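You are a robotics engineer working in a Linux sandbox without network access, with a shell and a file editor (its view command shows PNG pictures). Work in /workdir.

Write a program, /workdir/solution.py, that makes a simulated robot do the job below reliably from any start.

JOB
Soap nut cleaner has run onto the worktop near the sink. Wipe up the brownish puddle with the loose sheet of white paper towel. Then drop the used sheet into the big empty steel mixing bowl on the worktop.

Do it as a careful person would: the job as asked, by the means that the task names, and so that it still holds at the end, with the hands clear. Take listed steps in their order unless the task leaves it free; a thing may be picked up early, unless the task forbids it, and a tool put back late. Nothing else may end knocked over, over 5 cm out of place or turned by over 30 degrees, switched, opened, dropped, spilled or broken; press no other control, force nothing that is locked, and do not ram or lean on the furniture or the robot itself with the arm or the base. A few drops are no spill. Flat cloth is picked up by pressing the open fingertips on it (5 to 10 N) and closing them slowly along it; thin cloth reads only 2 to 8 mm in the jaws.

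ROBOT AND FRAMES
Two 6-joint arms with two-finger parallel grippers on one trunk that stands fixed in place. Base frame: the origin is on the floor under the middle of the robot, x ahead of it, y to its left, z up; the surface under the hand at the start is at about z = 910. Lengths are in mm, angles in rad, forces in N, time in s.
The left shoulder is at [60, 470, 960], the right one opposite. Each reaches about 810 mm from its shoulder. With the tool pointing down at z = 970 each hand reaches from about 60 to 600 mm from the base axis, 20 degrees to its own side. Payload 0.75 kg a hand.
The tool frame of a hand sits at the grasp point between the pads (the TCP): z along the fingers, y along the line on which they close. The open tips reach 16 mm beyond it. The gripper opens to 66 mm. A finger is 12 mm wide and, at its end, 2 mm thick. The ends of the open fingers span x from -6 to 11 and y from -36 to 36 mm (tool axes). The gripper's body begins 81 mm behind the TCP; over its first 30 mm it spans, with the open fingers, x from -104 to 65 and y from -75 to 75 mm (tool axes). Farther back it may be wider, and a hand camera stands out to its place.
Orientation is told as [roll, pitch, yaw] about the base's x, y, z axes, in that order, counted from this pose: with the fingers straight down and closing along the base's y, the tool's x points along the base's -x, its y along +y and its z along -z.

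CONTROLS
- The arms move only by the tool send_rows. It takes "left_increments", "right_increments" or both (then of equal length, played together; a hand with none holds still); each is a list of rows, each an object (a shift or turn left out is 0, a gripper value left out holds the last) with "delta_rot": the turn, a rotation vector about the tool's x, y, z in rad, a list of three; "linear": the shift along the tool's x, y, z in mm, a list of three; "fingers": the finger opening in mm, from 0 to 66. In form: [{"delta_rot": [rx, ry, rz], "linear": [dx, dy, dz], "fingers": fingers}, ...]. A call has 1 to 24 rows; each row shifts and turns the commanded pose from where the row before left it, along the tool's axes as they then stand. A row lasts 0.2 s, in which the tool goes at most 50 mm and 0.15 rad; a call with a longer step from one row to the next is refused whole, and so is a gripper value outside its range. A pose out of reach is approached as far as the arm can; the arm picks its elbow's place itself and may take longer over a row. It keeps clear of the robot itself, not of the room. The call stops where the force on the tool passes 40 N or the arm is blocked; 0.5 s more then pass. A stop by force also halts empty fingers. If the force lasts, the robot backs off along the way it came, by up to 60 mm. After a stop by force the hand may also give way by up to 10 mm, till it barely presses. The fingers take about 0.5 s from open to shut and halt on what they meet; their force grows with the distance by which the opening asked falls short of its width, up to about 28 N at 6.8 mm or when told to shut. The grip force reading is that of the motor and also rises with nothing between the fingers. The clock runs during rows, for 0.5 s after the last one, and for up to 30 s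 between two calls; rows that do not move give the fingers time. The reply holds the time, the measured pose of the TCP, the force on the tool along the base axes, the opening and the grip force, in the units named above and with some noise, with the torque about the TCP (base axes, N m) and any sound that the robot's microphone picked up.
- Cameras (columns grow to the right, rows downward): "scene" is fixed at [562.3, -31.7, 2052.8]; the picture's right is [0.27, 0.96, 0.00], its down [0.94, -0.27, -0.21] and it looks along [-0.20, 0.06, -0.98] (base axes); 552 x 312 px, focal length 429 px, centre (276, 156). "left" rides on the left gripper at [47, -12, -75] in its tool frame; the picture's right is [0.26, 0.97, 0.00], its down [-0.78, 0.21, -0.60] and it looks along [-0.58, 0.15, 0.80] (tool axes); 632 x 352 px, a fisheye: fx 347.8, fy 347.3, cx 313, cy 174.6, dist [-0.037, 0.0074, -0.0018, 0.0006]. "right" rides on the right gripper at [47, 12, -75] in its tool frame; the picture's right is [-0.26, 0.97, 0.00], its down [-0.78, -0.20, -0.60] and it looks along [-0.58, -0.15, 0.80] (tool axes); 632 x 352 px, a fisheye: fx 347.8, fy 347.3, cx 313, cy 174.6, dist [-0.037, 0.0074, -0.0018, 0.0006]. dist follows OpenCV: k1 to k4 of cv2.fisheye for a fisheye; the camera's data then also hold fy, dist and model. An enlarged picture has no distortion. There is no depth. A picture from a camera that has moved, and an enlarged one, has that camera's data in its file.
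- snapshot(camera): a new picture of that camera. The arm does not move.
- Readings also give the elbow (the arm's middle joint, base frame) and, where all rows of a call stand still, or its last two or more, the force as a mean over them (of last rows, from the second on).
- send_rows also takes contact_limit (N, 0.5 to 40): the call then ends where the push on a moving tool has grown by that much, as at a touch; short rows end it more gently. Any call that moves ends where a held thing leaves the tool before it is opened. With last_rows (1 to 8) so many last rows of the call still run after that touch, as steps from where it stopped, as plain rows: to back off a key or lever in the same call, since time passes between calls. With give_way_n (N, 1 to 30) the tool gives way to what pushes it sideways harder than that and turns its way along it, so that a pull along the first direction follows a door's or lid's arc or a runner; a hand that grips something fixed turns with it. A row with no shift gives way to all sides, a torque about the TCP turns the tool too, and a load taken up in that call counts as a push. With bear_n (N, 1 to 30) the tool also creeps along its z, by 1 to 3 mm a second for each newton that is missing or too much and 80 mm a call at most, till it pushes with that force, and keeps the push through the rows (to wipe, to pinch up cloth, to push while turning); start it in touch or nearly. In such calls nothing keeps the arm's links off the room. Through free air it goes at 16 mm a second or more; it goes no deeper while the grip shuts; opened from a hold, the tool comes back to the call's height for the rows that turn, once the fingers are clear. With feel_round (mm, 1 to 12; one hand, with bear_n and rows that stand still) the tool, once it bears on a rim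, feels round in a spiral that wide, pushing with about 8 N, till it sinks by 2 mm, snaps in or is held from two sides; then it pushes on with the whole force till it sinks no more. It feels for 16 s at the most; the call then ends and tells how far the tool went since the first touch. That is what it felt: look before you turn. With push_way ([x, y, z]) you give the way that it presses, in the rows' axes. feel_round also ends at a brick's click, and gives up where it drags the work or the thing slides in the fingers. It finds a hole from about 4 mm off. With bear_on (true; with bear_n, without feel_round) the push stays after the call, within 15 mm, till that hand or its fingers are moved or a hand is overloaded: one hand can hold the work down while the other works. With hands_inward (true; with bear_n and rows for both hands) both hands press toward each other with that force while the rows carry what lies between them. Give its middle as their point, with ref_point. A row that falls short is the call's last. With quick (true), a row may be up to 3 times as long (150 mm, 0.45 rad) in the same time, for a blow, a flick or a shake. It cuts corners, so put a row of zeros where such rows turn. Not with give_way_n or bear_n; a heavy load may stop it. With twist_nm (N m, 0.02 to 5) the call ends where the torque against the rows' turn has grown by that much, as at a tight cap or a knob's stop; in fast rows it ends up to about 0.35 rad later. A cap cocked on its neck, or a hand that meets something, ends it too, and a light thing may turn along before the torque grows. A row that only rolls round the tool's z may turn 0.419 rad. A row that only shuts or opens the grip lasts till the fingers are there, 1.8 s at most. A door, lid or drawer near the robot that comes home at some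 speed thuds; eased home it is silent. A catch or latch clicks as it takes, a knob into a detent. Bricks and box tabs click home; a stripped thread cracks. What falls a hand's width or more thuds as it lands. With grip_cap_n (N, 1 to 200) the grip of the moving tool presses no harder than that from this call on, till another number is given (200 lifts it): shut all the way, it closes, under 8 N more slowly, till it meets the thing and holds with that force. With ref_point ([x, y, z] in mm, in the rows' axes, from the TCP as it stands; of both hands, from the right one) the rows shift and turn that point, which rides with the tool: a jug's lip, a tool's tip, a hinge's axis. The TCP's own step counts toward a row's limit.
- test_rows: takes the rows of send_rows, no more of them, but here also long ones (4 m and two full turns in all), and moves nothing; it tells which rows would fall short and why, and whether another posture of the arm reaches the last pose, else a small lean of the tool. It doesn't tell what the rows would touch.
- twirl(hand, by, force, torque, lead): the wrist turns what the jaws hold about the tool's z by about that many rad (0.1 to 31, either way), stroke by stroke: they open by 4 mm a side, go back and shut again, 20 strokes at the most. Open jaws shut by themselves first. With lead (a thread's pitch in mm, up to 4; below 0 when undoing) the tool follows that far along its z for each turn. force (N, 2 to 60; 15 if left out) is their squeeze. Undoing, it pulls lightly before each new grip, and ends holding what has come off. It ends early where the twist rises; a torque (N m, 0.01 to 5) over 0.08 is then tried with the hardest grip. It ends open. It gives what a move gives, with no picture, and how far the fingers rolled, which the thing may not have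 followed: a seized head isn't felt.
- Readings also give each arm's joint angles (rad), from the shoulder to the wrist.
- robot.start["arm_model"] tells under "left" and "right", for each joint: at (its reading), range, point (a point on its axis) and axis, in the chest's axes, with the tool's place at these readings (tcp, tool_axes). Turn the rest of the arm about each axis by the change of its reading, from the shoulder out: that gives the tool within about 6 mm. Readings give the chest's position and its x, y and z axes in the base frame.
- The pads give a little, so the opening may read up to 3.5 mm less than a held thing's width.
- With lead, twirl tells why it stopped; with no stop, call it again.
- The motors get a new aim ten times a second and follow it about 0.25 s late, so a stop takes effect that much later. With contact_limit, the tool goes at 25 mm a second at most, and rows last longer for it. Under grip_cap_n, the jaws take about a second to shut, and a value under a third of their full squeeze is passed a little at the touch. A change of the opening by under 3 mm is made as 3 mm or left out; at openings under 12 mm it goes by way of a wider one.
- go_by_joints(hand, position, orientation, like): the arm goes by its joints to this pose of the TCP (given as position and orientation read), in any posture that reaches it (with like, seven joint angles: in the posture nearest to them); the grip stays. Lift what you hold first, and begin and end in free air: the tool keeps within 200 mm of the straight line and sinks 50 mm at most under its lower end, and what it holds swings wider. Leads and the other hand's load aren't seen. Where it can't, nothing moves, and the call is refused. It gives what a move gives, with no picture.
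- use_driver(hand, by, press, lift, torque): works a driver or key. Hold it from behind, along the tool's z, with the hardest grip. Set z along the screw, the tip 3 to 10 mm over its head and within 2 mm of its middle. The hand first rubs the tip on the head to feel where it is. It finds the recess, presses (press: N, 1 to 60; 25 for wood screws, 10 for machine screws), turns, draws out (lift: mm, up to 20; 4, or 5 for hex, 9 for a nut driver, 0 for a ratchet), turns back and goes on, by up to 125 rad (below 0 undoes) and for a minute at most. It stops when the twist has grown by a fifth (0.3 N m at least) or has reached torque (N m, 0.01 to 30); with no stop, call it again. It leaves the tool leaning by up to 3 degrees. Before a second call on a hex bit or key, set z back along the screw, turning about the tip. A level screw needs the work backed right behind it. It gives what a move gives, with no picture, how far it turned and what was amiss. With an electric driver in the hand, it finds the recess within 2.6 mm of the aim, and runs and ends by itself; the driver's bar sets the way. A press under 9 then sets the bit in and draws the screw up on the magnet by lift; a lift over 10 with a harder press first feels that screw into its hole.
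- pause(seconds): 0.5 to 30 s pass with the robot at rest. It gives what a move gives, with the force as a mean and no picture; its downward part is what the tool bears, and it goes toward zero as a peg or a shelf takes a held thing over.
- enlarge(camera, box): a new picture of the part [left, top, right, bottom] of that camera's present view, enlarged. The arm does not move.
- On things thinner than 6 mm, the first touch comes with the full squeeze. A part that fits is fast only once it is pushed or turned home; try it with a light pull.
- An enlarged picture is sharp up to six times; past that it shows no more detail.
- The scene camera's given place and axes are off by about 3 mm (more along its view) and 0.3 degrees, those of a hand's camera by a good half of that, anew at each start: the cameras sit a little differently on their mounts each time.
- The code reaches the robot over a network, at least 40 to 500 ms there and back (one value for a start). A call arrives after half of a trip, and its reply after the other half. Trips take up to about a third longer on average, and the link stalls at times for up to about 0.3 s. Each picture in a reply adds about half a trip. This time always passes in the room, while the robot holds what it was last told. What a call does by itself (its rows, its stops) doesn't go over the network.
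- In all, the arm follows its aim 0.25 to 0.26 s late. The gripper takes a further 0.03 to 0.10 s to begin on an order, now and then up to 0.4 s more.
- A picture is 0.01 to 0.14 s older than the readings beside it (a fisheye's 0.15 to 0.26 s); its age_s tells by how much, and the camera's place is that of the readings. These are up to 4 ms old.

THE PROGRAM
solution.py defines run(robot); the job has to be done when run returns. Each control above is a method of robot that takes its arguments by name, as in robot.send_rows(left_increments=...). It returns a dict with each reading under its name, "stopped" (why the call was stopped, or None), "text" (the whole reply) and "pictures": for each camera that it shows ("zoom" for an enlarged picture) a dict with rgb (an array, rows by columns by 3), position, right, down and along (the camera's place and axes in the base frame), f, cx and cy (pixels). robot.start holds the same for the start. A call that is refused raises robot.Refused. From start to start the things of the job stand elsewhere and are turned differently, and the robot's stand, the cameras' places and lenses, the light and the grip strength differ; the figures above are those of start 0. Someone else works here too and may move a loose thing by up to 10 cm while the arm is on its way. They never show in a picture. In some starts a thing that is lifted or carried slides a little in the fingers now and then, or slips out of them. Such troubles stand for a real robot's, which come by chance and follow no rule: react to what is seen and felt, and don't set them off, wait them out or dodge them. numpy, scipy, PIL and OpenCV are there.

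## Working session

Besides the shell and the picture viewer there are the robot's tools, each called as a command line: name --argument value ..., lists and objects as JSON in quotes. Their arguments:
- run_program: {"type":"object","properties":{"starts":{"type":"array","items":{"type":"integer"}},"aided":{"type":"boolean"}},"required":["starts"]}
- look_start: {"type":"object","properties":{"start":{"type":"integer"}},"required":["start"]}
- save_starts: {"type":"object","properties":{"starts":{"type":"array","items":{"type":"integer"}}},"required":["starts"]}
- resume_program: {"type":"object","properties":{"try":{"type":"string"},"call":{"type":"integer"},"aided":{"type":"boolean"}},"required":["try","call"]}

Start 0 reads:
time: 0.0
left_position: [299.9, 469.9, 1158.1]
left_orientation: [0.002, 0.005, 0.0]
left_wrist_force: [0.7, -0.4, -0.7]
left_ft_torque: [-0.03, 0.0, -0.02]
left_gripper_width: 66.0
left_grip_force: 0.1
left_joint angles: [0.002, -0.337, 0.0, 1.587, -0.002, 1.899, 0.002]
left_elbow: [17.1, 470.1, 1263.0]
right_position: [300.1, -470.2, 1158.5]
right_orientation: [-0.002, 0.005, 0.0]
right_wrist_force: [-0.8, -1.3, 0.0]
right_ft_torque: [0.01, -0.01, 0.02]
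right_gripper_width: 66.0
right_grip_force: 0.0
right_joint angles: [0.0, -0.337, 0.0, 1.585, -0.002, 1.901, -0.002]
right_elbow: [16.8, -470.0, 1263.0]
chest position: [-0.1, 0.0, 960.0]
chest axes: [[1.0, 0.0, 0.0], [0.0, 1.0, 0.0], [0.0, 0.0, 1.0]]
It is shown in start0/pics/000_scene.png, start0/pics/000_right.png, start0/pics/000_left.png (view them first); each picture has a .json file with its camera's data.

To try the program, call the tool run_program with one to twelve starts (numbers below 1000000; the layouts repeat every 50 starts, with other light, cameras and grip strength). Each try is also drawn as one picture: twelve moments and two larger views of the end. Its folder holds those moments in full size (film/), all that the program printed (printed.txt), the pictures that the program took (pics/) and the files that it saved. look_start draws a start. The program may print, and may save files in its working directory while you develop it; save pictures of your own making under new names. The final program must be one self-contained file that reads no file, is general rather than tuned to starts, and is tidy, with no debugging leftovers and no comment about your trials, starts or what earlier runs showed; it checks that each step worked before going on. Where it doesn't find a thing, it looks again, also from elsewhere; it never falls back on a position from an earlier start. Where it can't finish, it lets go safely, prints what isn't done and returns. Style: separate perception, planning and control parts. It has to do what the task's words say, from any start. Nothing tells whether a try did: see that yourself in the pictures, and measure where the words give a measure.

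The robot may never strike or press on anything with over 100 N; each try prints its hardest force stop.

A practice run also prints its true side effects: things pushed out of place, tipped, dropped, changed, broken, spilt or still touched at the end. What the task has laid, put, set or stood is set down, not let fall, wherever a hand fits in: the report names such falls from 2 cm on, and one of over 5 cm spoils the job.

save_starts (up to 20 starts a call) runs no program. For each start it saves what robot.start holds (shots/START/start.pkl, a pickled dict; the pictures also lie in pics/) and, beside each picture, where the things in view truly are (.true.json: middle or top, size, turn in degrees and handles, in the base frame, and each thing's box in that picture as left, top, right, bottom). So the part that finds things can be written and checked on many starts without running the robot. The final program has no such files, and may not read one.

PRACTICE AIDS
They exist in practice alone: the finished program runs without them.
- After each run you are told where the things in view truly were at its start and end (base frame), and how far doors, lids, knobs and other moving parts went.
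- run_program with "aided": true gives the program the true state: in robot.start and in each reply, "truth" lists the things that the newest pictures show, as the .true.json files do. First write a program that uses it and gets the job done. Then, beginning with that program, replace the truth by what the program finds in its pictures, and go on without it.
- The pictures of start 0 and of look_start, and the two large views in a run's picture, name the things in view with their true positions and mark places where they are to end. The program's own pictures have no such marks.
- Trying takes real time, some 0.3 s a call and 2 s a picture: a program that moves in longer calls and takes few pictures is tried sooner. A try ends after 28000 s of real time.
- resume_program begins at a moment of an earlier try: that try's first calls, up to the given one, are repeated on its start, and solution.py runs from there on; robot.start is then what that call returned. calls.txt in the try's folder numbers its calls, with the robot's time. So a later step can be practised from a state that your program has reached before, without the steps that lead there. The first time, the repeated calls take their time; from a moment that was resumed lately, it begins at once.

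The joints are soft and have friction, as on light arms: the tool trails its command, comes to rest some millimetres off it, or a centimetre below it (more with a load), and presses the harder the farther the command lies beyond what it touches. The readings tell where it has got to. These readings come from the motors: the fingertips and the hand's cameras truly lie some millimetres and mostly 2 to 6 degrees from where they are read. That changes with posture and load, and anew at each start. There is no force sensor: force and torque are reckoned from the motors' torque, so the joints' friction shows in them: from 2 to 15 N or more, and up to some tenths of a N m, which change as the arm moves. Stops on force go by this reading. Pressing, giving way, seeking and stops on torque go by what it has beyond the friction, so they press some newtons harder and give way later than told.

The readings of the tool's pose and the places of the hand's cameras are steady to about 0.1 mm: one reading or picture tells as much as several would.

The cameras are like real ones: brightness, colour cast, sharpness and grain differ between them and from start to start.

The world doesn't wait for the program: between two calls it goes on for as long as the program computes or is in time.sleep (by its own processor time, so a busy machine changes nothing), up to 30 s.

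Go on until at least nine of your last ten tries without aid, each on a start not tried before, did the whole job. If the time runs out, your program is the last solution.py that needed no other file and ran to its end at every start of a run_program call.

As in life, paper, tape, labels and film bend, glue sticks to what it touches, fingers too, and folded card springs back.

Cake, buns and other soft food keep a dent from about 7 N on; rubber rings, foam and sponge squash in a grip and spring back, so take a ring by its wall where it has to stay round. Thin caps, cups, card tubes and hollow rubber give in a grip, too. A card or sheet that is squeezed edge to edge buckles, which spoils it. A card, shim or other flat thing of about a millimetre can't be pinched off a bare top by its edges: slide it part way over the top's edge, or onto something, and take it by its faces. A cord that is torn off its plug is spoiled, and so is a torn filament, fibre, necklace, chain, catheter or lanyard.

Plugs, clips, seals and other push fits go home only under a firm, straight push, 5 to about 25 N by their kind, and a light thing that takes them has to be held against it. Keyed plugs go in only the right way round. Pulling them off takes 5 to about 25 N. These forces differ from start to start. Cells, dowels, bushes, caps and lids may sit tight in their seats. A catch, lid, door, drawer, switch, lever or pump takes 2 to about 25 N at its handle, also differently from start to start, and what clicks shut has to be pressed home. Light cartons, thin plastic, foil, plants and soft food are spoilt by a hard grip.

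```bash
cd /workdir; ls -laR . | head -50; cat start0/pics/*.json; nproc; free -g; python3 -c "import cv2, numpy, scipy; print(cv2.__version__, numpy.__version__, scipy.__version__)"
```

```text
.:
total 16
drwxr-xr-x  4 agent agent 4096 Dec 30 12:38 .
drwxr-xr-x 22 root  root  4096 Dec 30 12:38 ..
drwxr-xr-x  2 agent agent 4096 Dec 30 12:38 pics
drwxr-xr-x  3 agent agent 4096 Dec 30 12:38 start0

./pics:
total 8
drwxr-xr-x 2 agent agent 4096 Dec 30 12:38 .
drwxr-xr-x 4 agent agent 4096 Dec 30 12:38 ..

./start0:
total 12
drwxr-xr-x 3 agent agent 4096 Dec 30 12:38 .
drwxr-xr-x 4 agent agent 4096 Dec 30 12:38 ..
drwxr-xr-x 2 agent agent 4096 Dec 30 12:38 pics

./start0/pics:
total 1004
drwxr-xr-x 2 agent agent   4096 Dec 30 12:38 .
drwxr-xr-x 3 agent agent   4096 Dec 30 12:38 ..
-rw-r--r-- 1 agent agent    272 Jan  1  1970 000_left.json
-rw-r--r-- 1 agent agent 350479 Jan  1  1970 000_left.png
-rw-r--r-- 1 agent agent    269 Jan  1  1970 000_right.json
-rw-r--r-- 1 agent agent 341697 Jan  1  1970 000_right.png
-rw-r--r-- 1 agent agent    195 Jan  1  1970 000_scene.json
-rw-r--r-- 1 agent agent 308000 Jan  1  1970 000_scene.png
{"position": [253.9, 457.7, 1234.5], "right": [-0.2572, 0.9664, 0.0035], "down": [0.7785, 0.2051, 0.5931], "along": [0.5725, 0.1552, -0.8051], "f": 347.8, "cx": 313.0, "cy": 174.6, "fy": 347.3, "dist": [-0.037, 0.0074, -0.0018, 0.0006], "model": "fisheye", "age_s": 0.233}{"position": [253.5, -457.5, 1233.8], "right": [0.2548, 0.967, -0.0021], "down": [0.779, -0.204, 0.593], "along": [0.573, -0.1527, -0.8052], "f": 347.8, "cx": 313.0, "cy": 174.6, "fy": 347.3, "dist": [-0.037, 0.0074, -0.0018, 0.0006], "model": "fisheye", "age_s": 0.18}{"position": [562.3, -31.7, 2052.8], "right": [0.2715, 0.9624, 0.0], "down": [0.9408, -0.2654, -0.2107], "along": [-0.2028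, 0.0572, -0.9776], "f": 428.6, "cx": 276.0, "cy": 156.0, "age_s": 0.118}2
               total        used        free      shared  buff/cache   available
Mem:               3           0           3           0           0           3
Swap:              0           0           0
4.12.0 2.3.5 1.16.1
```

View /workdir/start0/pics/000_scene.png

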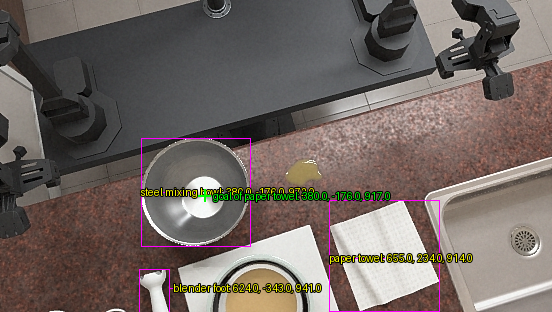

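View /workdir/start0/pics/000_right.png

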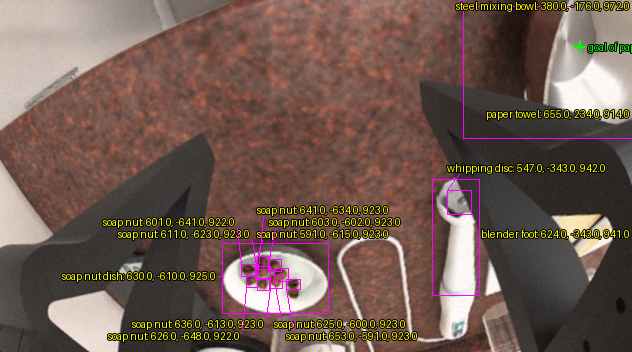

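View /workdir/start0/pics/000_left.png

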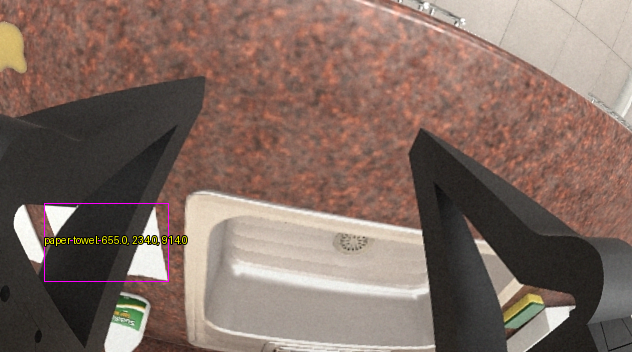

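save_starts --starts '[0,1,2,3,4,5,6,7,8,9,10,11,12,13,14,15,16,17,18,19]'

```text
shots/0: start.pkl, pics/000_scene.true.json, pics/000_right.true.json, pics/000_left.true.json
shots/1: start.pkl, pics/000_scene.true.json, pics/000_right.true.json, pics/000_left.true.json
shots/2: start.pkl, pics/000_scene.true.json, pics/000_right.true.json, pics/000_left.true.json
shots/3: start.pkl, pics/000_scene.true.json, pics/000_right.true.json, pics/000_left.true.json
shots/4: start.pkl, pics/000_scene.true.json, pics/000_right.true.json, pics/000_left.true.json
shots/5: start.pkl, pics/000_scene.true.json, pics/000_right.true.json, pics/000_left.true.json
shots/6: start.pkl, pics/000_scene.true.json, pics/000_right.true.json, pics/000_left.true.json
shots/7: start.pkl, pics/000_scene.true.json, pics/000_right.true.json, pics/000_left.true.json
shots/8: start.pkl, pics/000_scene.true.json, pics/000_right.true.json, pics/000_left.true.json
shots/9: start.pkl, pics/000_scene.true.json, pics/000_right.true.json, pics/000_left.true.json
shots/10: start.pkl, pics/000_scene.true.json, pics/000_right.true.json, pics/000_left.true.json
shots/11: start.pkl, pics/000_scene.true.json, pics/000_right.true.json, pics/000_left.true.json
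shots/12: start.pkl, pics/000_scene.true.json, pics/000_right.true.json, pics/000_left.true.json
shots/13: start.pkl, pics/000_scene.true.json, pics/000_right.true.json, pics/000_left.true.json
shots/14: start.pkl, pics/000_scene.true.json, pics/000_right.true.json, pics/000_left.true.json
shots/15: start.pkl, pics/000_scene.true.json, pics/000_right.true.json, pics/000_left.true.json
shots/16: start.pkl, pics/000_scene.true.json, pics/000_right.true.json, pics/000_left.true.json
shots/17: start.pkl, pics/000_scene.true.json, pics/000_right.true.json, pics/000_left.true.json
shots/18: start.pkl, pics/000_scene.true.json, pics/000_right.true.json, pics/000_left.true.json
shots/19: start.pkl, pics/000_scene.true.json, pics/000_right.true.json, pics/000_left.true.json
```

```bash
cd /workdir; ls shots/0/pics; cat shots/0/pics/000_scene.true.json; echo; python3 -c "
import pickle
d=pickle.load(open('shots/0/start.pkl','rb'))
for k,v in d.items():
    if k=='pictures':
        for c,p in v.items(): print(c,{a:(b if a!='rgb' else b.shape) for a,b in p.items()})
    else: print(k,repr(v))
"
```

```text
000_left.json
000_left.png
000_left.true.json
000_right.json
000_right.png
000_right.true.json
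000_scene.json
000_scene.png
000_scene.true.json
{"time_s": 0.0, "things": [{"name": "paper towel", "centre": [655.0, 234.0, 914.0], "corners": [[772.0, 134.0, 911.0], [759.0, 353.0, 910.0], [535.0, 334.0, 910.0], [547.0, 123.0, 914.0]], "top_z": 928.0, "own_corners": [[535.0, 334.0, 910.0], [547.0, 123.0, 914.0], [772.0, 134.0, 911.0], [759.0, 353.0, 910.0]], "lies_open": 0.96, "box": [329, 200, 439, 311]}, {"name": "steel mixing bowl", "centre": [380.0, -176.0, 972.0], "size": [260.0, 256.0, 125.0], "yaw": 96.0, "tilt": 0, "foot_top_z": [910.0, 1035.0], "box": [141, 138, 250, 246]}, {"name": "whipping disc", "centre": [547.0, -343.0, 942.0], "moves": "turns", "axis": [1.0, 0.0, -0.02], "pivot": [536.0, -343.0, 942.0], "now": -0.0, "shut_open": [0.0, 360.0]}, {"name": "soap nut", "centre": [591.0, -615.0, 923.0], "size": [16.0, 20.0, 15.0], "yaw": -90.0, "tilt": 0, "foot_top_z": [915.0, 930.0]}, {"name": "soap nut", "centre": [603.0, -602.0, 923.0], "size": [19.0, 18.0, 15.0], "yaw": -90.0, "tilt": 0, "foot_top_z": [915.0, 930.0]}, {"name": "soap nut", "centre": [611.0, -623.0, 923.0], "size": [18.0, 19.0, 16.0], "yaw": -90.0, "tilt": 0, "foot_top_z": [915.0, 931.0]}, {"name": "blender foot", "centre": [624.0, -343.0, 941.0], "size": [65.0, 65.0, 178.0], "yaw": -90.0, "tilt": 91, "foot_top_z": [905.0, 977.0], "box": [139, 269, 169, 312]}, {"name": "soap nut", "centre": [601.0, -641.0, 922.0], "size": [19.0, 18.0, 15.0], "yaw": -90.0, "tilt": 0, "foot_top_z": [915.0, 930.0]}, {"name": "soap nut", "centre": [625.0, -600.0, 923.0], "size": [19.0, 17.0, 17.0], "yaw": -90.0, "tilt": 0, "foot_top_z": [915.0, 932.0]}, {"name": "soap nut dish", "centre": [630.0, -610.0, 925.0], "size": [148.0, 144.0, 30.0], "yaw": -90.0, "tilt": 0, "foot_top_z": [910.0, 940.0]}, {"name": "soap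 nut", "centre": [636.0, -613.0, 923.0], "size": [18.0, 21.0, 16.0], "yaw": -90.0, "tilt": 0, "foot_top_z": [915.0, 931.0]}, {"name": "soap nut", "centre": [653.0, -591.0, 923.0], "size": [21.0, 17.0, 15.0], "yaw": -90.0, "tilt": 0, "foot_top_z": [915.0, 930.0]}, {"name": "soap nut", "centre": [626.0, -648.0, 922.0], "size": [17.0, 14.0, 14.0], "yaw": -90.0, "tilt": 0, "foot_top_z": [915.0, 929.0]}, {"name": "soap nut", "centre": [641.0, -634.0, 923.0], "size": [17.0, 20.0, 15.0], "yaw": -90.0, "tilt": 0, "foot_top_z": [915.0, 930.0]}]}
stopped None
text 'time: 0.0\nleft_position: [299.9, 469.9, 1158.1]\nleft_orientation: [0.002, 0.005, 0.0]\nleft_wrist_force: [0.7, -0.4, -0.7]\nleft_ft_torque: [-0.03, 0.0, -0.02]\nleft_gripper_width: 66.0\nleft_grip_force: 0.1\nleft_joint angles: [0.002, -0.337, 0.0, 1.587, -0.002, 1.899, 0.002]\nleft_elbow: [17.1, 470.1, 1263.0]\nright_position: [300.1, -470.2, 1158.5]\nright_orientation: [-0.002, 0.005, 0.0]\nright_wrist_force: [-0.8, -1.3, 0.0]\nright_ft_torque: [0.01, -0.01, 0.02]\nright_gripper_width: 66.0\nright_grip_force: 0.0\nright_joint angles: [0.0, -0.337, 0.0, 1.585, -0.002, 1.901, -0.002]\nright_elbow: [16.8, -470.0, 1263.0]\nchest position: [-0.1, 0.0, 960.0]\nchest axes: [[1.0, 0.0, 0.0], [0.0, 1.0, 0.0], [0.0, 0.0, 1.0]]'
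time 0.0
left_position [299.9, 469.9, 1158.1]
left_orientation [0.002, 0.005, 0.0]
left_wrist_force [0.7, -0.4, -0.7]
left_ft_torque [-0.03, 0.0, -0.02]
left_gripper_width 66.0
left_grip_force 0.1
left_joint angles [0.002, -0.337, 0.0, 1.587, -0.002, 1.899, 0.002]
left_elbow [17.1, 470.1, 1263.0]
right_position [300.1, -470.2, 1158.5]
right_orientation [-0.002, 0.005, 0.0]
right_wrist_force [-0.8, -1.3, 0.0]
right_ft_torque [0.01, -0.01, 0.02]
right_gripper_width 66.0
right_grip_force 0.0
right_joint angles [0.0, -0.337, 0.0, 1.585, -0.002, 1.901, -0.002]
right_elbow [16.8, -470.0, 1263.0]
chest position [-0.1, 0.0, 960.0]
chest axes [[1.0, 0.0, 0.0], [0.0, 1.0, 0.0], [0.0, 0.0, 1.0]]
scene {'position': array([ 562.3,  -31.7, 2052.8]), 'right': array([0.2715, 0.9624, 0.    ]), 'down': array([ 0.9408, -0.2654, -0.2107]), 'along': array([-0.2028,  0.0572, -0.9776]), 'f': 428.6, 'cx': 276.0, 'cy': 156.0, 'age_s': 0.118, 'rgb': (312, 552, 3)}
right {'position': array([ 253.5, -457.5, 1233.8]), 'right': array([ 0.2548,  0.967 , -0.0021]), 'down': array([ 0.779, -0.204,  0.593]), 'along': array([ 0.573 , -0.1527, -0.8052]), 'f': 347.8, 'cx': 313.0, 'cy': 174.6, 'fy': 347.3, 'dist': array([-0.037 ,  0.0074, -0.0018,  0.0006]), 'model': 'fisheye', 'age_s': 0.18, 'rgb': (352, 632, 3)}
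left {'position': array([ 253.9,  457.7, 1234.5]), 'right': array([-0.2572,  0.9664,  0.0035]), 'down': array([0.7785, 0.2051, 0.5931]), 'along': array([ 0.5725,  0.1552, -0.8051]), 'f': 347.8, 'cx': 313.0, 'cy': 174.6, 'fy': 347.3, 'dist': array([-0.037 ,  0.0074, -0.0018,  0.0006]), 'model': 'fisheye', 'age_s': 0.233, 'rgb': (352, 632, 3)}
arm_model {'left': {'at': [0.0014, -0.33755, 0.0, 1.58616, -0.0014, 1.89979, 0.00105], 'range': [[-3.05433, 3.05433], [-1.81514, 1.22173], [0.0, 0.0], [0.03491, 3.10669], [-3.05433, 3.05433], [-1.8326, 2.19911], [-3.05433, 3.05433]], 'point': [[60.0, 470.0, -48.1], [60.0, 470.0, 0.0], [60.0, 470.0, 0.0], [16.8, 470.1, 302.8], [206.5, 469.8, 366.1], [301.4, 469.7, 397.8], [300.7, 469.8, 293.1]], 'axis': [[0.0, 0.0, -1.0], [0.0014, 1.0, 0.0], [0.0, 0.0, 0.0], [0.0014, 1.0, 0.0], [-0.9485, 0.0014, -0.3167], [0.001, 1.0, 0.0013], [0.0067, -0.0013, 1.0]], 'slides': [False, False, False, False, False, False, False], 'tcp': [300.1, 469.9, 198.1], 'tool_axes': [[-1.0, -0.0008, 0.0059], [-0.0008, 1.0, 0.0013], [-0.0059, 0.0013, -1.0]]}, 'right': {'at': [-0.00035, -0.33702, 0.0, 1.58441, -0.00157, 1.90014, -0.00244], 'range': [[-3.05433, 3.05433], [-1.81514, 1.22173], [0.0, 0.0], [0.03491, 3.10669], [-3.05433, 3.05433], [-1.8326, 2.19911], [-3.05433, 3.05433]], 'point': [[60.0, -470.0, -48.0], [60.0, -470.0, 0.0], [60.0, -470.0, 0.0], [17.0, -470.0, 302.8], [206.7, -470.0, 366.4], [301.5, -470.1, 398.1], [300.8, -470.2, 293.4]], 'axis': [[0.0, 0.0, 1.0], [0.0003, 1.0, 0.0], [0.0, 0.0, 0.0], [0.0003, 1.0, 0.0], [0.9482, -0.0002, 0.3177], [0.0008, 1.0, -0.0015], [-0.0061, -0.0015, -1.0]], 'slides': [False, False, False, False, False, False, False], 'tcp': [300.3, -470.4, 198.4], 'tool_axes': [[-1.0, -0.0008, 0.0053], [-0.0008, 1.0, -0.0015], [-0.0053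, -0.0015, -1.0]]}}
```

```bash
cd /workdir; mkdir -p view; cat > mont.py <<'E'
import sys,pickle,numpy as np,cv2
def mont(ims,cols):
    h=max(i.shape[0] for i in ims);w=max(i.shape[1] for i in ims)
    rows=(len(ims)+cols-1)//cols
    o=np.zeros((rows*h,cols*w,3),np.uint8)
    for k,i in enumerate(ims): o[k//cols*h:k//cols*h+i.shape[0],k%cols*w:k%cols*w+i.shape[1]]=i
    return o
if __name__=='__main__':
    a,b=int(sys.argv[1]),int(sys.argv[2])
    ims=[]
    for s in range(a,b):
        d=pickle.load(open(f'shots/{s}/start.pkl','rb'))
        im=np.ascontiguousarray(d['pictures']['scene']['rgb'][:,:,::-1]).copy()
        cv2.putText(im,str(s),(5,20),0,0.7,(0,255,255),2)
        ims.append(im)
    cv2.imwrite(f'view/m{a}.png',mont(ims,3))
E
python3 mont.py 0 12; python3 mont.py 12 20
```

```text
(no output)
```

View /workdir/view/m0.png

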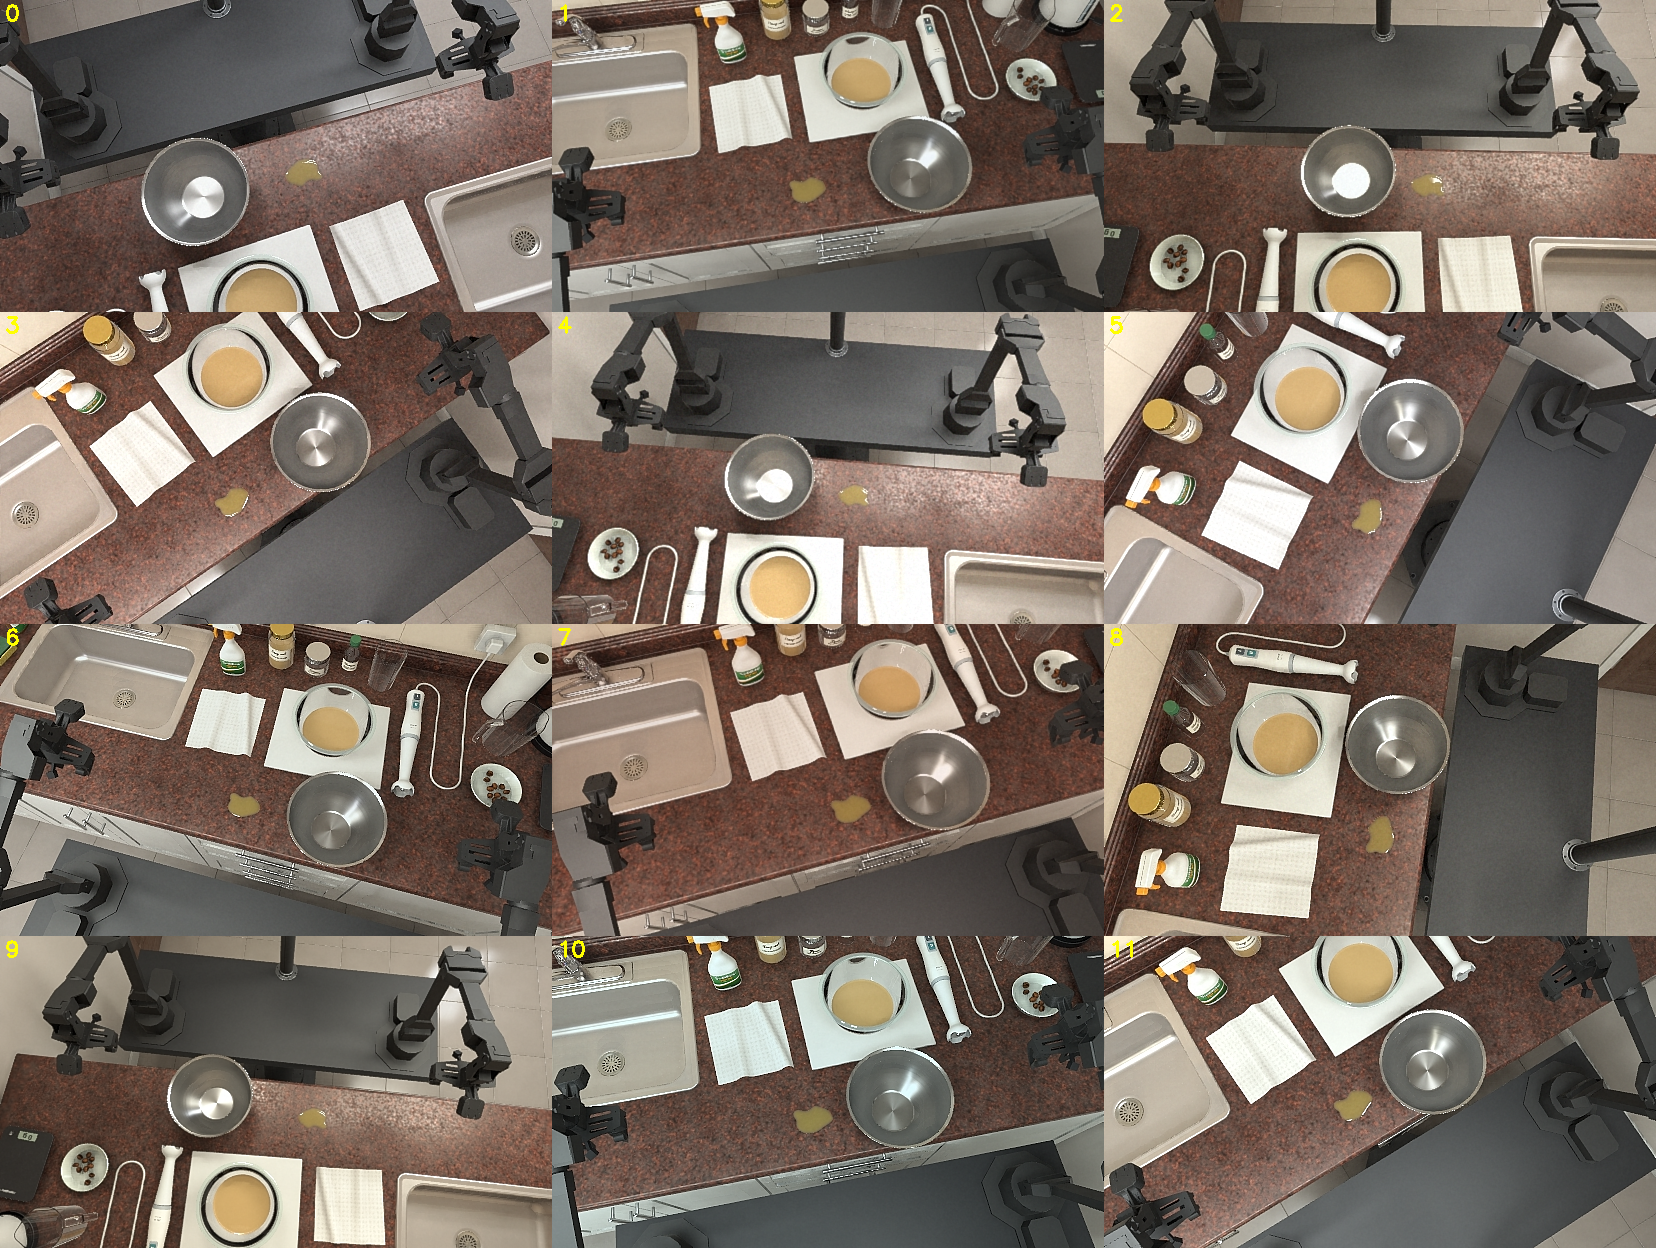

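View /workdir/view/m12.png

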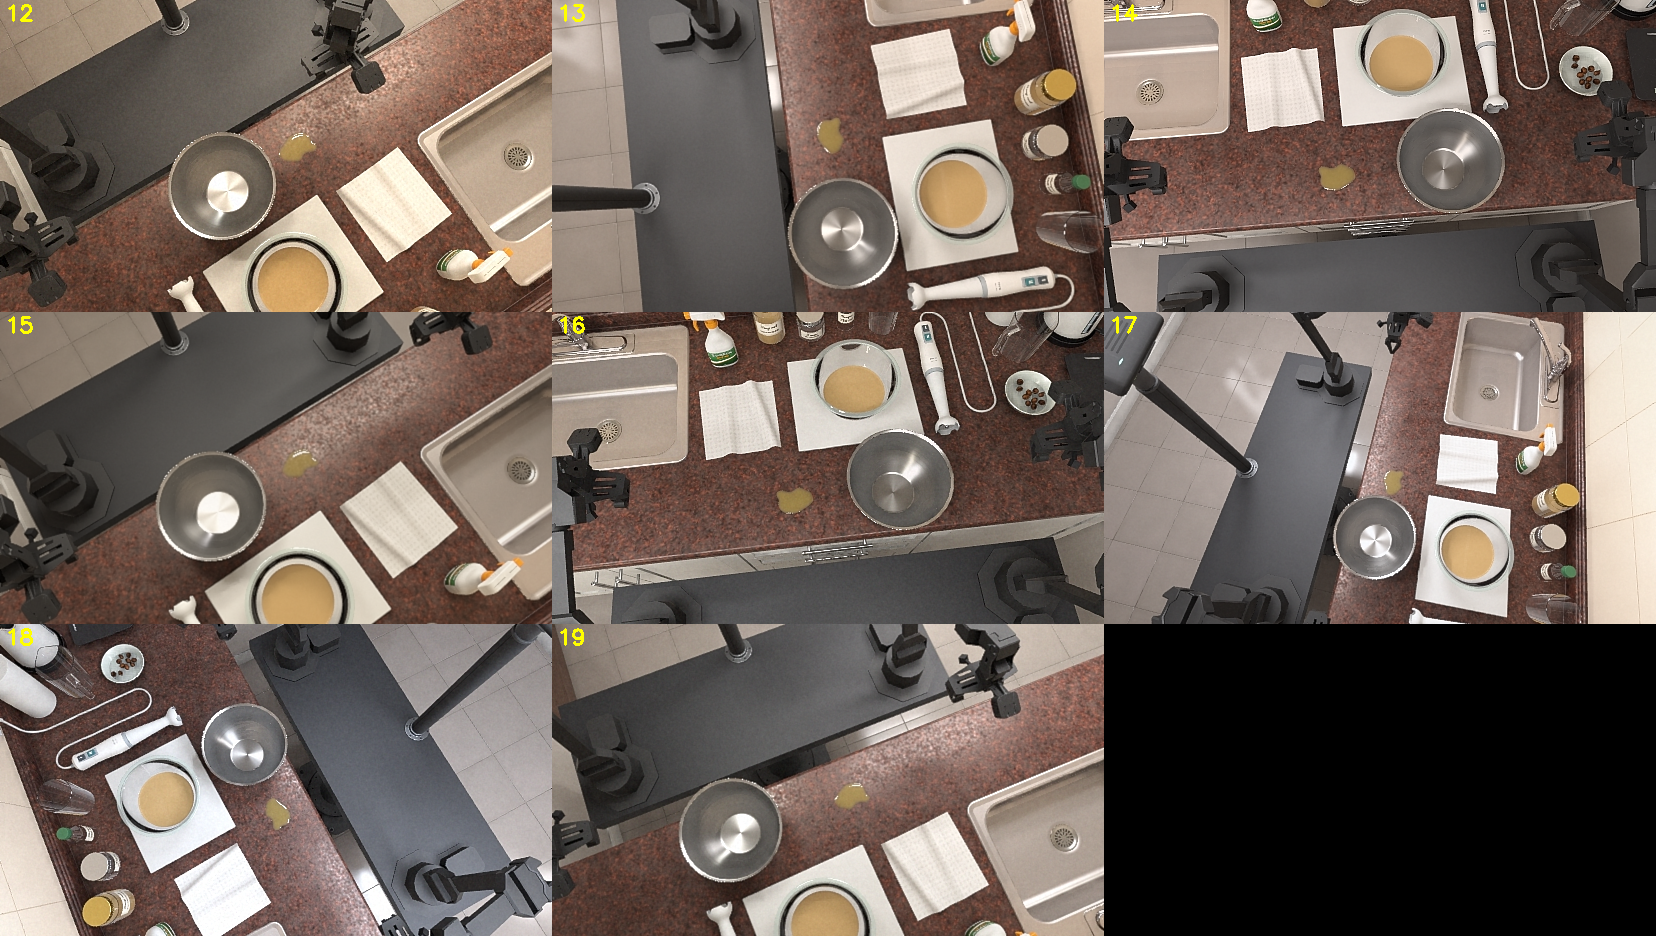

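```bash
cd /workdir; cat > rect.py <<'E'
import sys,pickle,json,numpy as np,cv2
from mont import mont
def proj(p,P):
    d=P-np.array(p['position'])
    x=d@np.array(p['right']);y=d@np.array(p['down']);z=d@np.array(p['along'])
    if p.get('model')=='fisheye':
        r=np.hypot(x,y)+1e-9;th=np.arctan2(r,z);k=p['dist']
        td=th*(1+k[0]*th**2+k[1]*th**4+k[2]*th**6+k[3]*th**8)
        return p['cx']+p['f']*td*x/r,p['cy']+p['fy']*td*y/r
    return p['cx']+p['f']*x/z,p['cy']+p['f']*y/z
def ortho(p,z=910,x0=150,x1=1000,y0=-500,y1=600,s=2):
    X,Y=np.meshgrid(np.arange(x1,x0,-s),np.arange(y1,y0,-s),indexing='ij')
    u,v=proj(p,np.stack([X,Y,np.full(X.shape,z)],-1).astype(float))
    return cv2.remap(np.ascontiguousarray(p['rgb'][:,:,::-1]),u.astype('f4'),v.astype('f4'),cv2.INTER_LINEAR)
if __name__=='__main__':
  ims=[]
  for s in range(20):
    d=pickle.load(open(f'shots/{s}/start.pkl','rb'))
    t=json.load(open(f'shots/{s}/pics/000_scene.true.json'))['things']
    print(s,d['left_position'],d['right_position'],d['chest position'],d['pictures']['scene']['position'],d['pictures']['scene']['f'])
    for o in t:
        if o['name'] in('paper towel','steel mixing bowl'): print('    ',{k:v for k,v in o.items() if k not in('box','own_corners')})
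    ims.append(ortho(d['pictures']['scene']))
  cv2.imwrite('view/o0.png',mont(ims[:9],3));cv2.imwrite('view/o1.png',mont(ims[9:18],3))
  names={}
  for s in range(20):
    for o in json.load(open(f'shots/{s}/pics/000_scene.true.json'))['things']: names.setdefault(o['name'],o)
  for n,o in names.items(): print(o)
E
python3 rect.py
```

```text
0 [299.9, 469.9, 1158.1] [300.1, -470.2, 1158.5] [-0.1, 0.0, 960.0] [ 562.3  -31.7 2052.8] 428.6
     {'name': 'paper towel', 'centre': [655.0, 234.0, 914.0], 'corners': [[772.0, 134.0, 911.0], [759.0, 353.0, 910.0], [535.0, 334.0, 910.0], [547.0, 123.0, 914.0]], 'top_z': 928.0, 'lies_open': 0.96}
     {'name': 'steel mixing bowl', 'centre': [380.0, -176.0, 972.0], 'size': [260.0, 256.0, 125.0], 'yaw': 96.0, 'tilt': 0, 'foot_top_z': [910.0, 1035.0]}
1 [300.3, 469.5, 1158.4] [300.2, -469.8, 1158.7] [0.0, -0.1, 960.0] [  30.8   52.  1996. ] 416.1
     {'name': 'paper towel', 'centre': [655.0, 184.0, 914.0], 'corners': [[772.0, 84.0, 911.0], [759.0, 303.0, 910.0], [535.0, 284.0, 910.0], [547.0, 73.0, 914.0]], 'top_z': 928.0, 'lies_open': 0.96}
     {'name': 'steel mixing bowl', 'centre': [381.0, -237.0, 972.0], 'size': [260.0, 256.0, 125.0], 'yaw': -5.0, 'tilt': 0, 'foot_top_z': [910.0, 1035.0]}
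2 [300.7, 470.4, 1158.8] [300.4, -470.2, 1158.8] [-0.1, -0.0, 960.0] [ 656.3    7.9 2032.5] 378.6
     {'name': 'paper towel', 'centre': [655.0, 284.0, 914.0], 'corners': [[772.0, 184.0, 911.0], [759.0, 403.0, 910.0], [535.0, 384.0, 910.0], [547.0, 173.0, 914.0]], 'top_z': 928.0, 'lies_open': 0.96}
     {'name': 'steel mixing bowl', 'centre': [380.0, -85.0, 972.0], 'size': [260.0, 256.0, 125.0], 'yaw': 173.0, 'tilt': 0, 'foot_top_z': [910.0, 1035.0]}
3 [300.3, 470.1, 1158.3] [300.6, -469.6, 1158.6] [-0.0, 0.0, 960.1] [ 278.3   -2.6 2061.6] 400.1
     {'name': 'paper towel', 'centre': [605.0, 234.0, 914.0], 'corners': [[722.0, 134.0, 911.0], [709.0, 353.0, 910.0], [485.0, 334.0, 910.0], [497.0, 123.0, 914.0]], 'top_z': 928.0, 'lies_open': 0.96}
     {'name': 'steel mixing bowl', 'centre': [334.0, -186.0, 972.0], 'size': [260.0, 256.0, 125.0], 'yaw': 92.0, 'tilt': 0, 'foot_top_z': [910.0, 1035.0]}
4 [300.5, 470.1, 1158.3] [300.5, -469.7, 1158.3] [0.0, 0.0, 960.0] [ 637.6   34.6 2037.6] 358.1
     {'name': 'paper towel', 'centre': [655.0, 234.0, 914.0], 'corners': [[772.0, 134.0, 911.0], [759.0, 353.0, 910.0], [535.0, 334.0, 910.0], [547.0, 123.0, 914.0]], 'top_z': 928.0, 'lies_open': 0.96}
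     {'name': 'steel mixing bowl', 'centre': [378.0, -156.0, 972.0], 'size': [260.0, 256.0, 125.0], 'yaw': -4.0, 'tilt': 0, 'foot_top_z': [910.0, 1035.0]}
5 [300.3, 469.8, 1158.4] [300.5, -469.8, 1157.9] [0.1, -0.1, 960.1] [ 353.5   54.  2069.2] 428.6
     {'name': 'paper towel', 'centre': [655.0, 184.0, 914.0], 'corners': [[772.0, 84.0, 911.0], [759.0, 303.0, 910.0], [535.0, 284.0, 910.0], [547.0, 73.0, 914.0]], 'top_z': 928.0, 'lies_open': 0.96}
     {'name': 'steel mixing bowl', 'centre': [398.0, -183.0, 972.0], 'size': [260.0, 256.0, 125.0], 'yaw': 91.0, 'tilt': 0, 'foot_top_z': [910.0, 1035.0]}
6 [300.3, 469.8, 1158.3] [300.5, -470.0, 1158.5] [-0.1, 0.2, 959.9] [  36.5  -92.3 1994.7] 388.9
     {'name': 'paper towel', 'centre': [655.0, 234.0, 914.0], 'corners': [[772.0, 134.0, 911.0], [759.0, 353.0, 910.0], [535.0, 334.0, 910.0], [547.0, 123.0, 914.0]], 'top_z': 928.0, 'lies_open': 0.96}
     {'name': 'steel mixing bowl', 'centre': [382.0, -166.0, 972.0], 'size': [260.0, 256.0, 125.0], 'yaw': 3.0, 'tilt': 0, 'foot_top_z': [910.0, 1035.0]}
7 [300.7, 470.1, 1158.2] [300.7, -469.7, 1158.2] [-0.1, 0.1, 960.0] [  25.1  147.  1993.9] 428.6
     {'name': 'paper towel', 'centre': [605.0, 134.0, 914.0], 'corners': [[722.0, 34.0, 911.0], [709.0, 253.0, 910.0], [485.0, 234.0, 910.0], [497.0, 23.0, 914.0]], 'top_z': 928.0, 'lies_open': 0.96}
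     {'name': 'steel mixing bowl', 'centre': [326.0, -203.0, 972.0], 'size': [260.0, 256.0, 125.0], 'yaw': 175.0, 'tilt': 0, 'foot_top_z': [910.0, 1035.0]}
8 [300.3, 470.1, 1158.1] [300.6, -470.1, 1158.3] [-0.1, 0.0, 959.9] [ 309.1  191.8 2042.5] 428.6
     {'name': 'paper towel', 'centre': [605.0, 184.0, 914.0], 'corners': [[722.0, 84.0, 911.0], [709.0, 303.0, 910.0], [485.0, 284.0, 910.0], [497.0, 73.0, 914.0]], 'top_z': 928.0, 'lies_open': 0.96}
     {'name': 'steel mixing bowl', 'centre': [334.0, -170.0, 972.0], 'size': [260.0, 256.0, 125.0], 'yaw': -82.0, 'tilt': 0, 'foot_top_z': [910.0, 1035.0]}
9 [300.4, 470.5, 1158.3] [300.8, -469.5, 1158.3] [0.1, -0.1, 960.0] [ 591.3   42.5 2045.7] 339.5
     {'name': 'paper towel', 'centre': [655.0, 284.0, 914.0], 'corners': [[772.0, 184.0, 911.0], [759.0, 403.0, 910.0], [535.0, 384.0, 910.0], [547.0, 173.0, 914.0]], 'top_z': 928.0, 'lies_open': 0.96}
     {'name': 'steel mixing bowl', 'centre': [374.0, -180.0, 972.0], 'size': [260.0, 256.0, 125.0], 'yaw': -178.0, 'tilt': 0, 'foot_top_z': [910.0, 1035.0]}
10 [300.1, 470.2, 1158.3] [300.3, -470.0, 1158.3] [-0.1, 0.1, 960.1] [  13.    70.6 1998.8] 426.7
     {'name': 'paper towel', 'centre': [605.0, 184.0, 914.0], 'corners': [[722.0, 84.0, 911.0], [709.0, 303.0, 910.0], [485.0, 284.0, 910.0], [497.0, 73.0, 914.0]], 'top_z': 928.0, 'lies_open': 0.96}
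     {'name': 'steel mixing bowl', 'centre': [322.0, -166.0, 972.0], 'size': [260.0, 256.0, 125.0], 'yaw': -97.0, 'tilt': 0, 'foot_top_z': [910.0, 1035.0]}
11 [300.4, 469.8, 1158.2] [300.4, -470.0, 1158.3] [-0.1, -0.1, 960.0] [ 190.3   59.4 2048.5] 428.6
     {'name': 'paper towel', 'centre': [605.0, 184.0, 914.0], 'corners': [[722.0, 84.0, 911.0], [709.0, 303.0, 910.0], [485.0, 284.0, 910.0], [497.0, 73.0, 914.0]], 'top_z': 928.0, 'lies_open': 0.96}
     {'name': 'steel mixing bowl', 'centre': [318.0, -170.0, 972.0], 'size': [260.0, 256.0, 125.0], 'yaw': -2.0, 'tilt': 0, 'foot_top_z': [910.0, 1035.0]}
12 [286.2, 209.7, 1221.9] [300.7, -469.4, 1158.3] [0.0, -0.0, 960.1] [ 534.   -89.8 2061.6] 428.6
     {'name': 'paper towel', 'centre': [605.0, 234.0, 914.0], 'corners': [[722.0, 134.0, 911.0], [709.0, 353.0, 910.0], [485.0, 334.0, 910.0], [497.0, 123.0, 914.0]], 'top_z': 928.0, 'lies_open': 0.96}
     {'name': 'steel mixing bowl', 'centre': [345.0, -124.0, 972.0], 'size': [260.0, 256.0, 125.0], 'yaw': -1.0, 'tilt': 0, 'foot_top_z': [910.0, 1035.0]}
13 [300.6, 469.7, 1157.6] [300.8, -470.2, 1158.3] [-0.1, -0.2, 960.1] [ 313.6  -68.5 2058.6] 422.8
     {'name': 'paper towel', 'centre': [605.0, 234.0, 914.0], 'corners': [[722.0, 134.0, 911.0], [709.0, 353.0, 910.0], [485.0, 334.0, 910.0], [497.0, 123.0, 914.0]], 'top_z': 928.0, 'lies_open': 0.96}
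     {'name': 'steel mixing bowl', 'centre': [336.0, -154.0, 972.0], 'size': [260.0, 256.0, 125.0], 'yaw': -2.0, 'tilt': 0, 'foot_top_z': [910.0, 1035.0]}
14 [300.4, 470.7, 1158.1] [300.7, -469.8, 1158.2] [0.1, 0.1, 960.0] [ 119.     0.  2033.9] 428.6
     {'name': 'paper towel', 'centre': [605.0, 234.0, 914.0], 'corners': [[722.0, 134.0, 911.0], [709.0, 353.0, 910.0], [485.0, 334.0, 910.0], [497.0, 123.0, 914.0]], 'top_z': 928.0, 'lies_open': 0.96}
     {'name': 'steel mixing bowl', 'centre': [338.0, -188.0, 972.0], 'size': [260.0, 256.0, 125.0], 'yaw': -2.0, 'tilt': 0, 'foot_top_z': [910.0, 1035.0]}
15 [300.2, 470.3, 1158.3] [300.7, -469.7, 1158.2] [-0.0, 0.1, 960.1] [ 553.3 -113.6 2032.4] 428.6
     {'name': 'paper towel', 'centre': [605.0, 234.0, 914.0], 'corners': [[722.0, 134.0, 911.0], [709.0, 353.0, 910.0], [485.0, 334.0, 910.0], [497.0, 123.0, 914.0]], 'top_z': 928.0, 'lies_open': 0.96}
     {'name': 'steel mixing bowl', 'centre': [337.0, -154.0, 972.0], 'size': [260.0, 256.0, 125.0], 'yaw': 87.0, 'tilt': 0, 'foot_top_z': [910.0, 1035.0]}
16 [300.5, 469.8, 1157.9] [300.4, -470.5, 1158.9] [-0.0, 0.1, 959.8] [   5.8   45.  1996.9] 420.9
     {'name': 'paper towel', 'centre': [605.0, 234.0, 914.0], 'corners': [[722.0, 134.0, 911.0], [709.0, 353.0, 910.0], [485.0, 334.0, 910.0], [497.0, 123.0, 914.0]], 'top_z': 928.0, 'lies_open': 0.96}
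     {'name': 'steel mixing bowl', 'centre': [332.0, -167.0, 972.0], 'size': [260.0, 256.0, 125.0], 'yaw': -93.0, 'tilt': 0, 'foot_top_z': [910.0, 1035.0]}
17 [300.4, 470.3, 1158.2] [300.6, -470.4, 1158.5] [0.0, 0.1, 959.9] [ 423.8 -307.  2012. ] 306.0
     {'name': 'paper towel', 'centre': [655.0, 184.0, 914.0], 'corners': [[772.0, 84.0, 911.0], [759.0, 303.0, 910.0], [535.0, 284.0, 910.0], [547.0, 73.0, 914.0]], 'top_z': 928.0, 'lies_open': 0.96}
     {'name': 'steel mixing bowl', 'centre': [373.0, -177.0, 972.0], 'size': [260.0, 256.0, 125.0], 'yaw': -7.0, 'tilt': 0, 'foot_top_z': [910.0, 1035.0]}
18 [300.4, 470.3, 1158.3] [300.4, -469.4, 1158.2] [0.1, 0.1, 959.9] [ 457.9  163.1 2055. ] 353.8
     {'name': 'paper towel', 'centre': [655.0, 184.0, 914.0], 'corners': [[772.0, 84.0, 911.0], [759.0, 303.0, 910.0], [535.0, 284.0, 910.0], [547.0, 73.0, 914.0]], 'top_z': 928.0, 'lies_open': 0.96}
     {'name': 'steel mixing bowl', 'centre': [389.0, -173.0, 972.0], 'size': [260.0, 256.0, 125.0], 'yaw': -178.0, 'tilt': 0, 'foot_top_z': [910.0, 1035.0]}
19 [300.4, 470.3, 1157.7] [300.4, -469.9, 1158.2] [-0.0, 0.1, 959.9] [ 542.2   20.2 2056.3] 407.0
     {'name': 'paper towel', 'centre': [655.0, 284.0, 914.0], 'corners': [[772.0, 184.0, 911.0], [759.0, 403.0, 910.0], [535.0, 384.0, 910.0], [547.0, 173.0, 914.0]], 'top_z': 928.0, 'lies_open': 0.96}
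     {'name': 'steel mixing bowl', 'centre': [371.0, -179.0, 972.0], 'size': [260.0, 256.0, 125.0], 'yaw': -3.0, 'tilt': 0, 'foot_top_z': [910.0, 1035.0]}
{'name': 'paper towel', 'centre': [655.0, 234.0, 914.0], 'corners': [[772.0, 134.0, 911.0], [759.0, 353.0, 910.0], [535.0, 334.0, 910.0], [547.0, 123.0, 914.0]], 'top_z': 928.0, 'own_corners': [[535.0, 334.0, 910.0], [547.0, 123.0, 914.0], [772.0, 134.0, 911.0], [759.0, 353.0, 910.0]], 'lies_open': 0.96, 'box': [329, 200, 439, 311]}
{'name': 'steel mixing bowl', 'centre': [380.0, -176.0, 972.0], 'size': [260.0, 256.0, 125.0], 'yaw': 96.0, 'tilt': 0, 'foot_top_z': [910.0, 1035.0], 'box': [141, 138, 250, 246]}
{'name': 'whipping disc', 'centre': [547.0, -343.0, 942.0], 'moves': 'turns', 'axis': [1.0, 0.0, -0.02], 'pivot': [536.0, -343.0, 942.0], 'now': -0.0, 'shut_open': [0.0, 360.0]}
{'name': 'soap nut', 'centre': [591.0, -615.0, 923.0], 'size': [16.0, 20.0, 15.0], 'yaw': -90.0, 'tilt': 0, 'foot_top_z': [915.0, 930.0]}
{'name': 'blender foot', 'centre': [624.0, -343.0, 941.0], 'size': [65.0, 65.0, 178.0], 'yaw': -90.0, 'tilt': 91, 'foot_top_z': [905.0, 977.0], 'box': [139, 269, 169, 312]}
{'name': 'soap nut dish', 'centre': [630.0, -610.0, 925.0], 'size': [148.0, 144.0, 30.0], 'yaw': -90.0, 'tilt': 0, 'foot_top_z': [910.0, 940.0]}
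```

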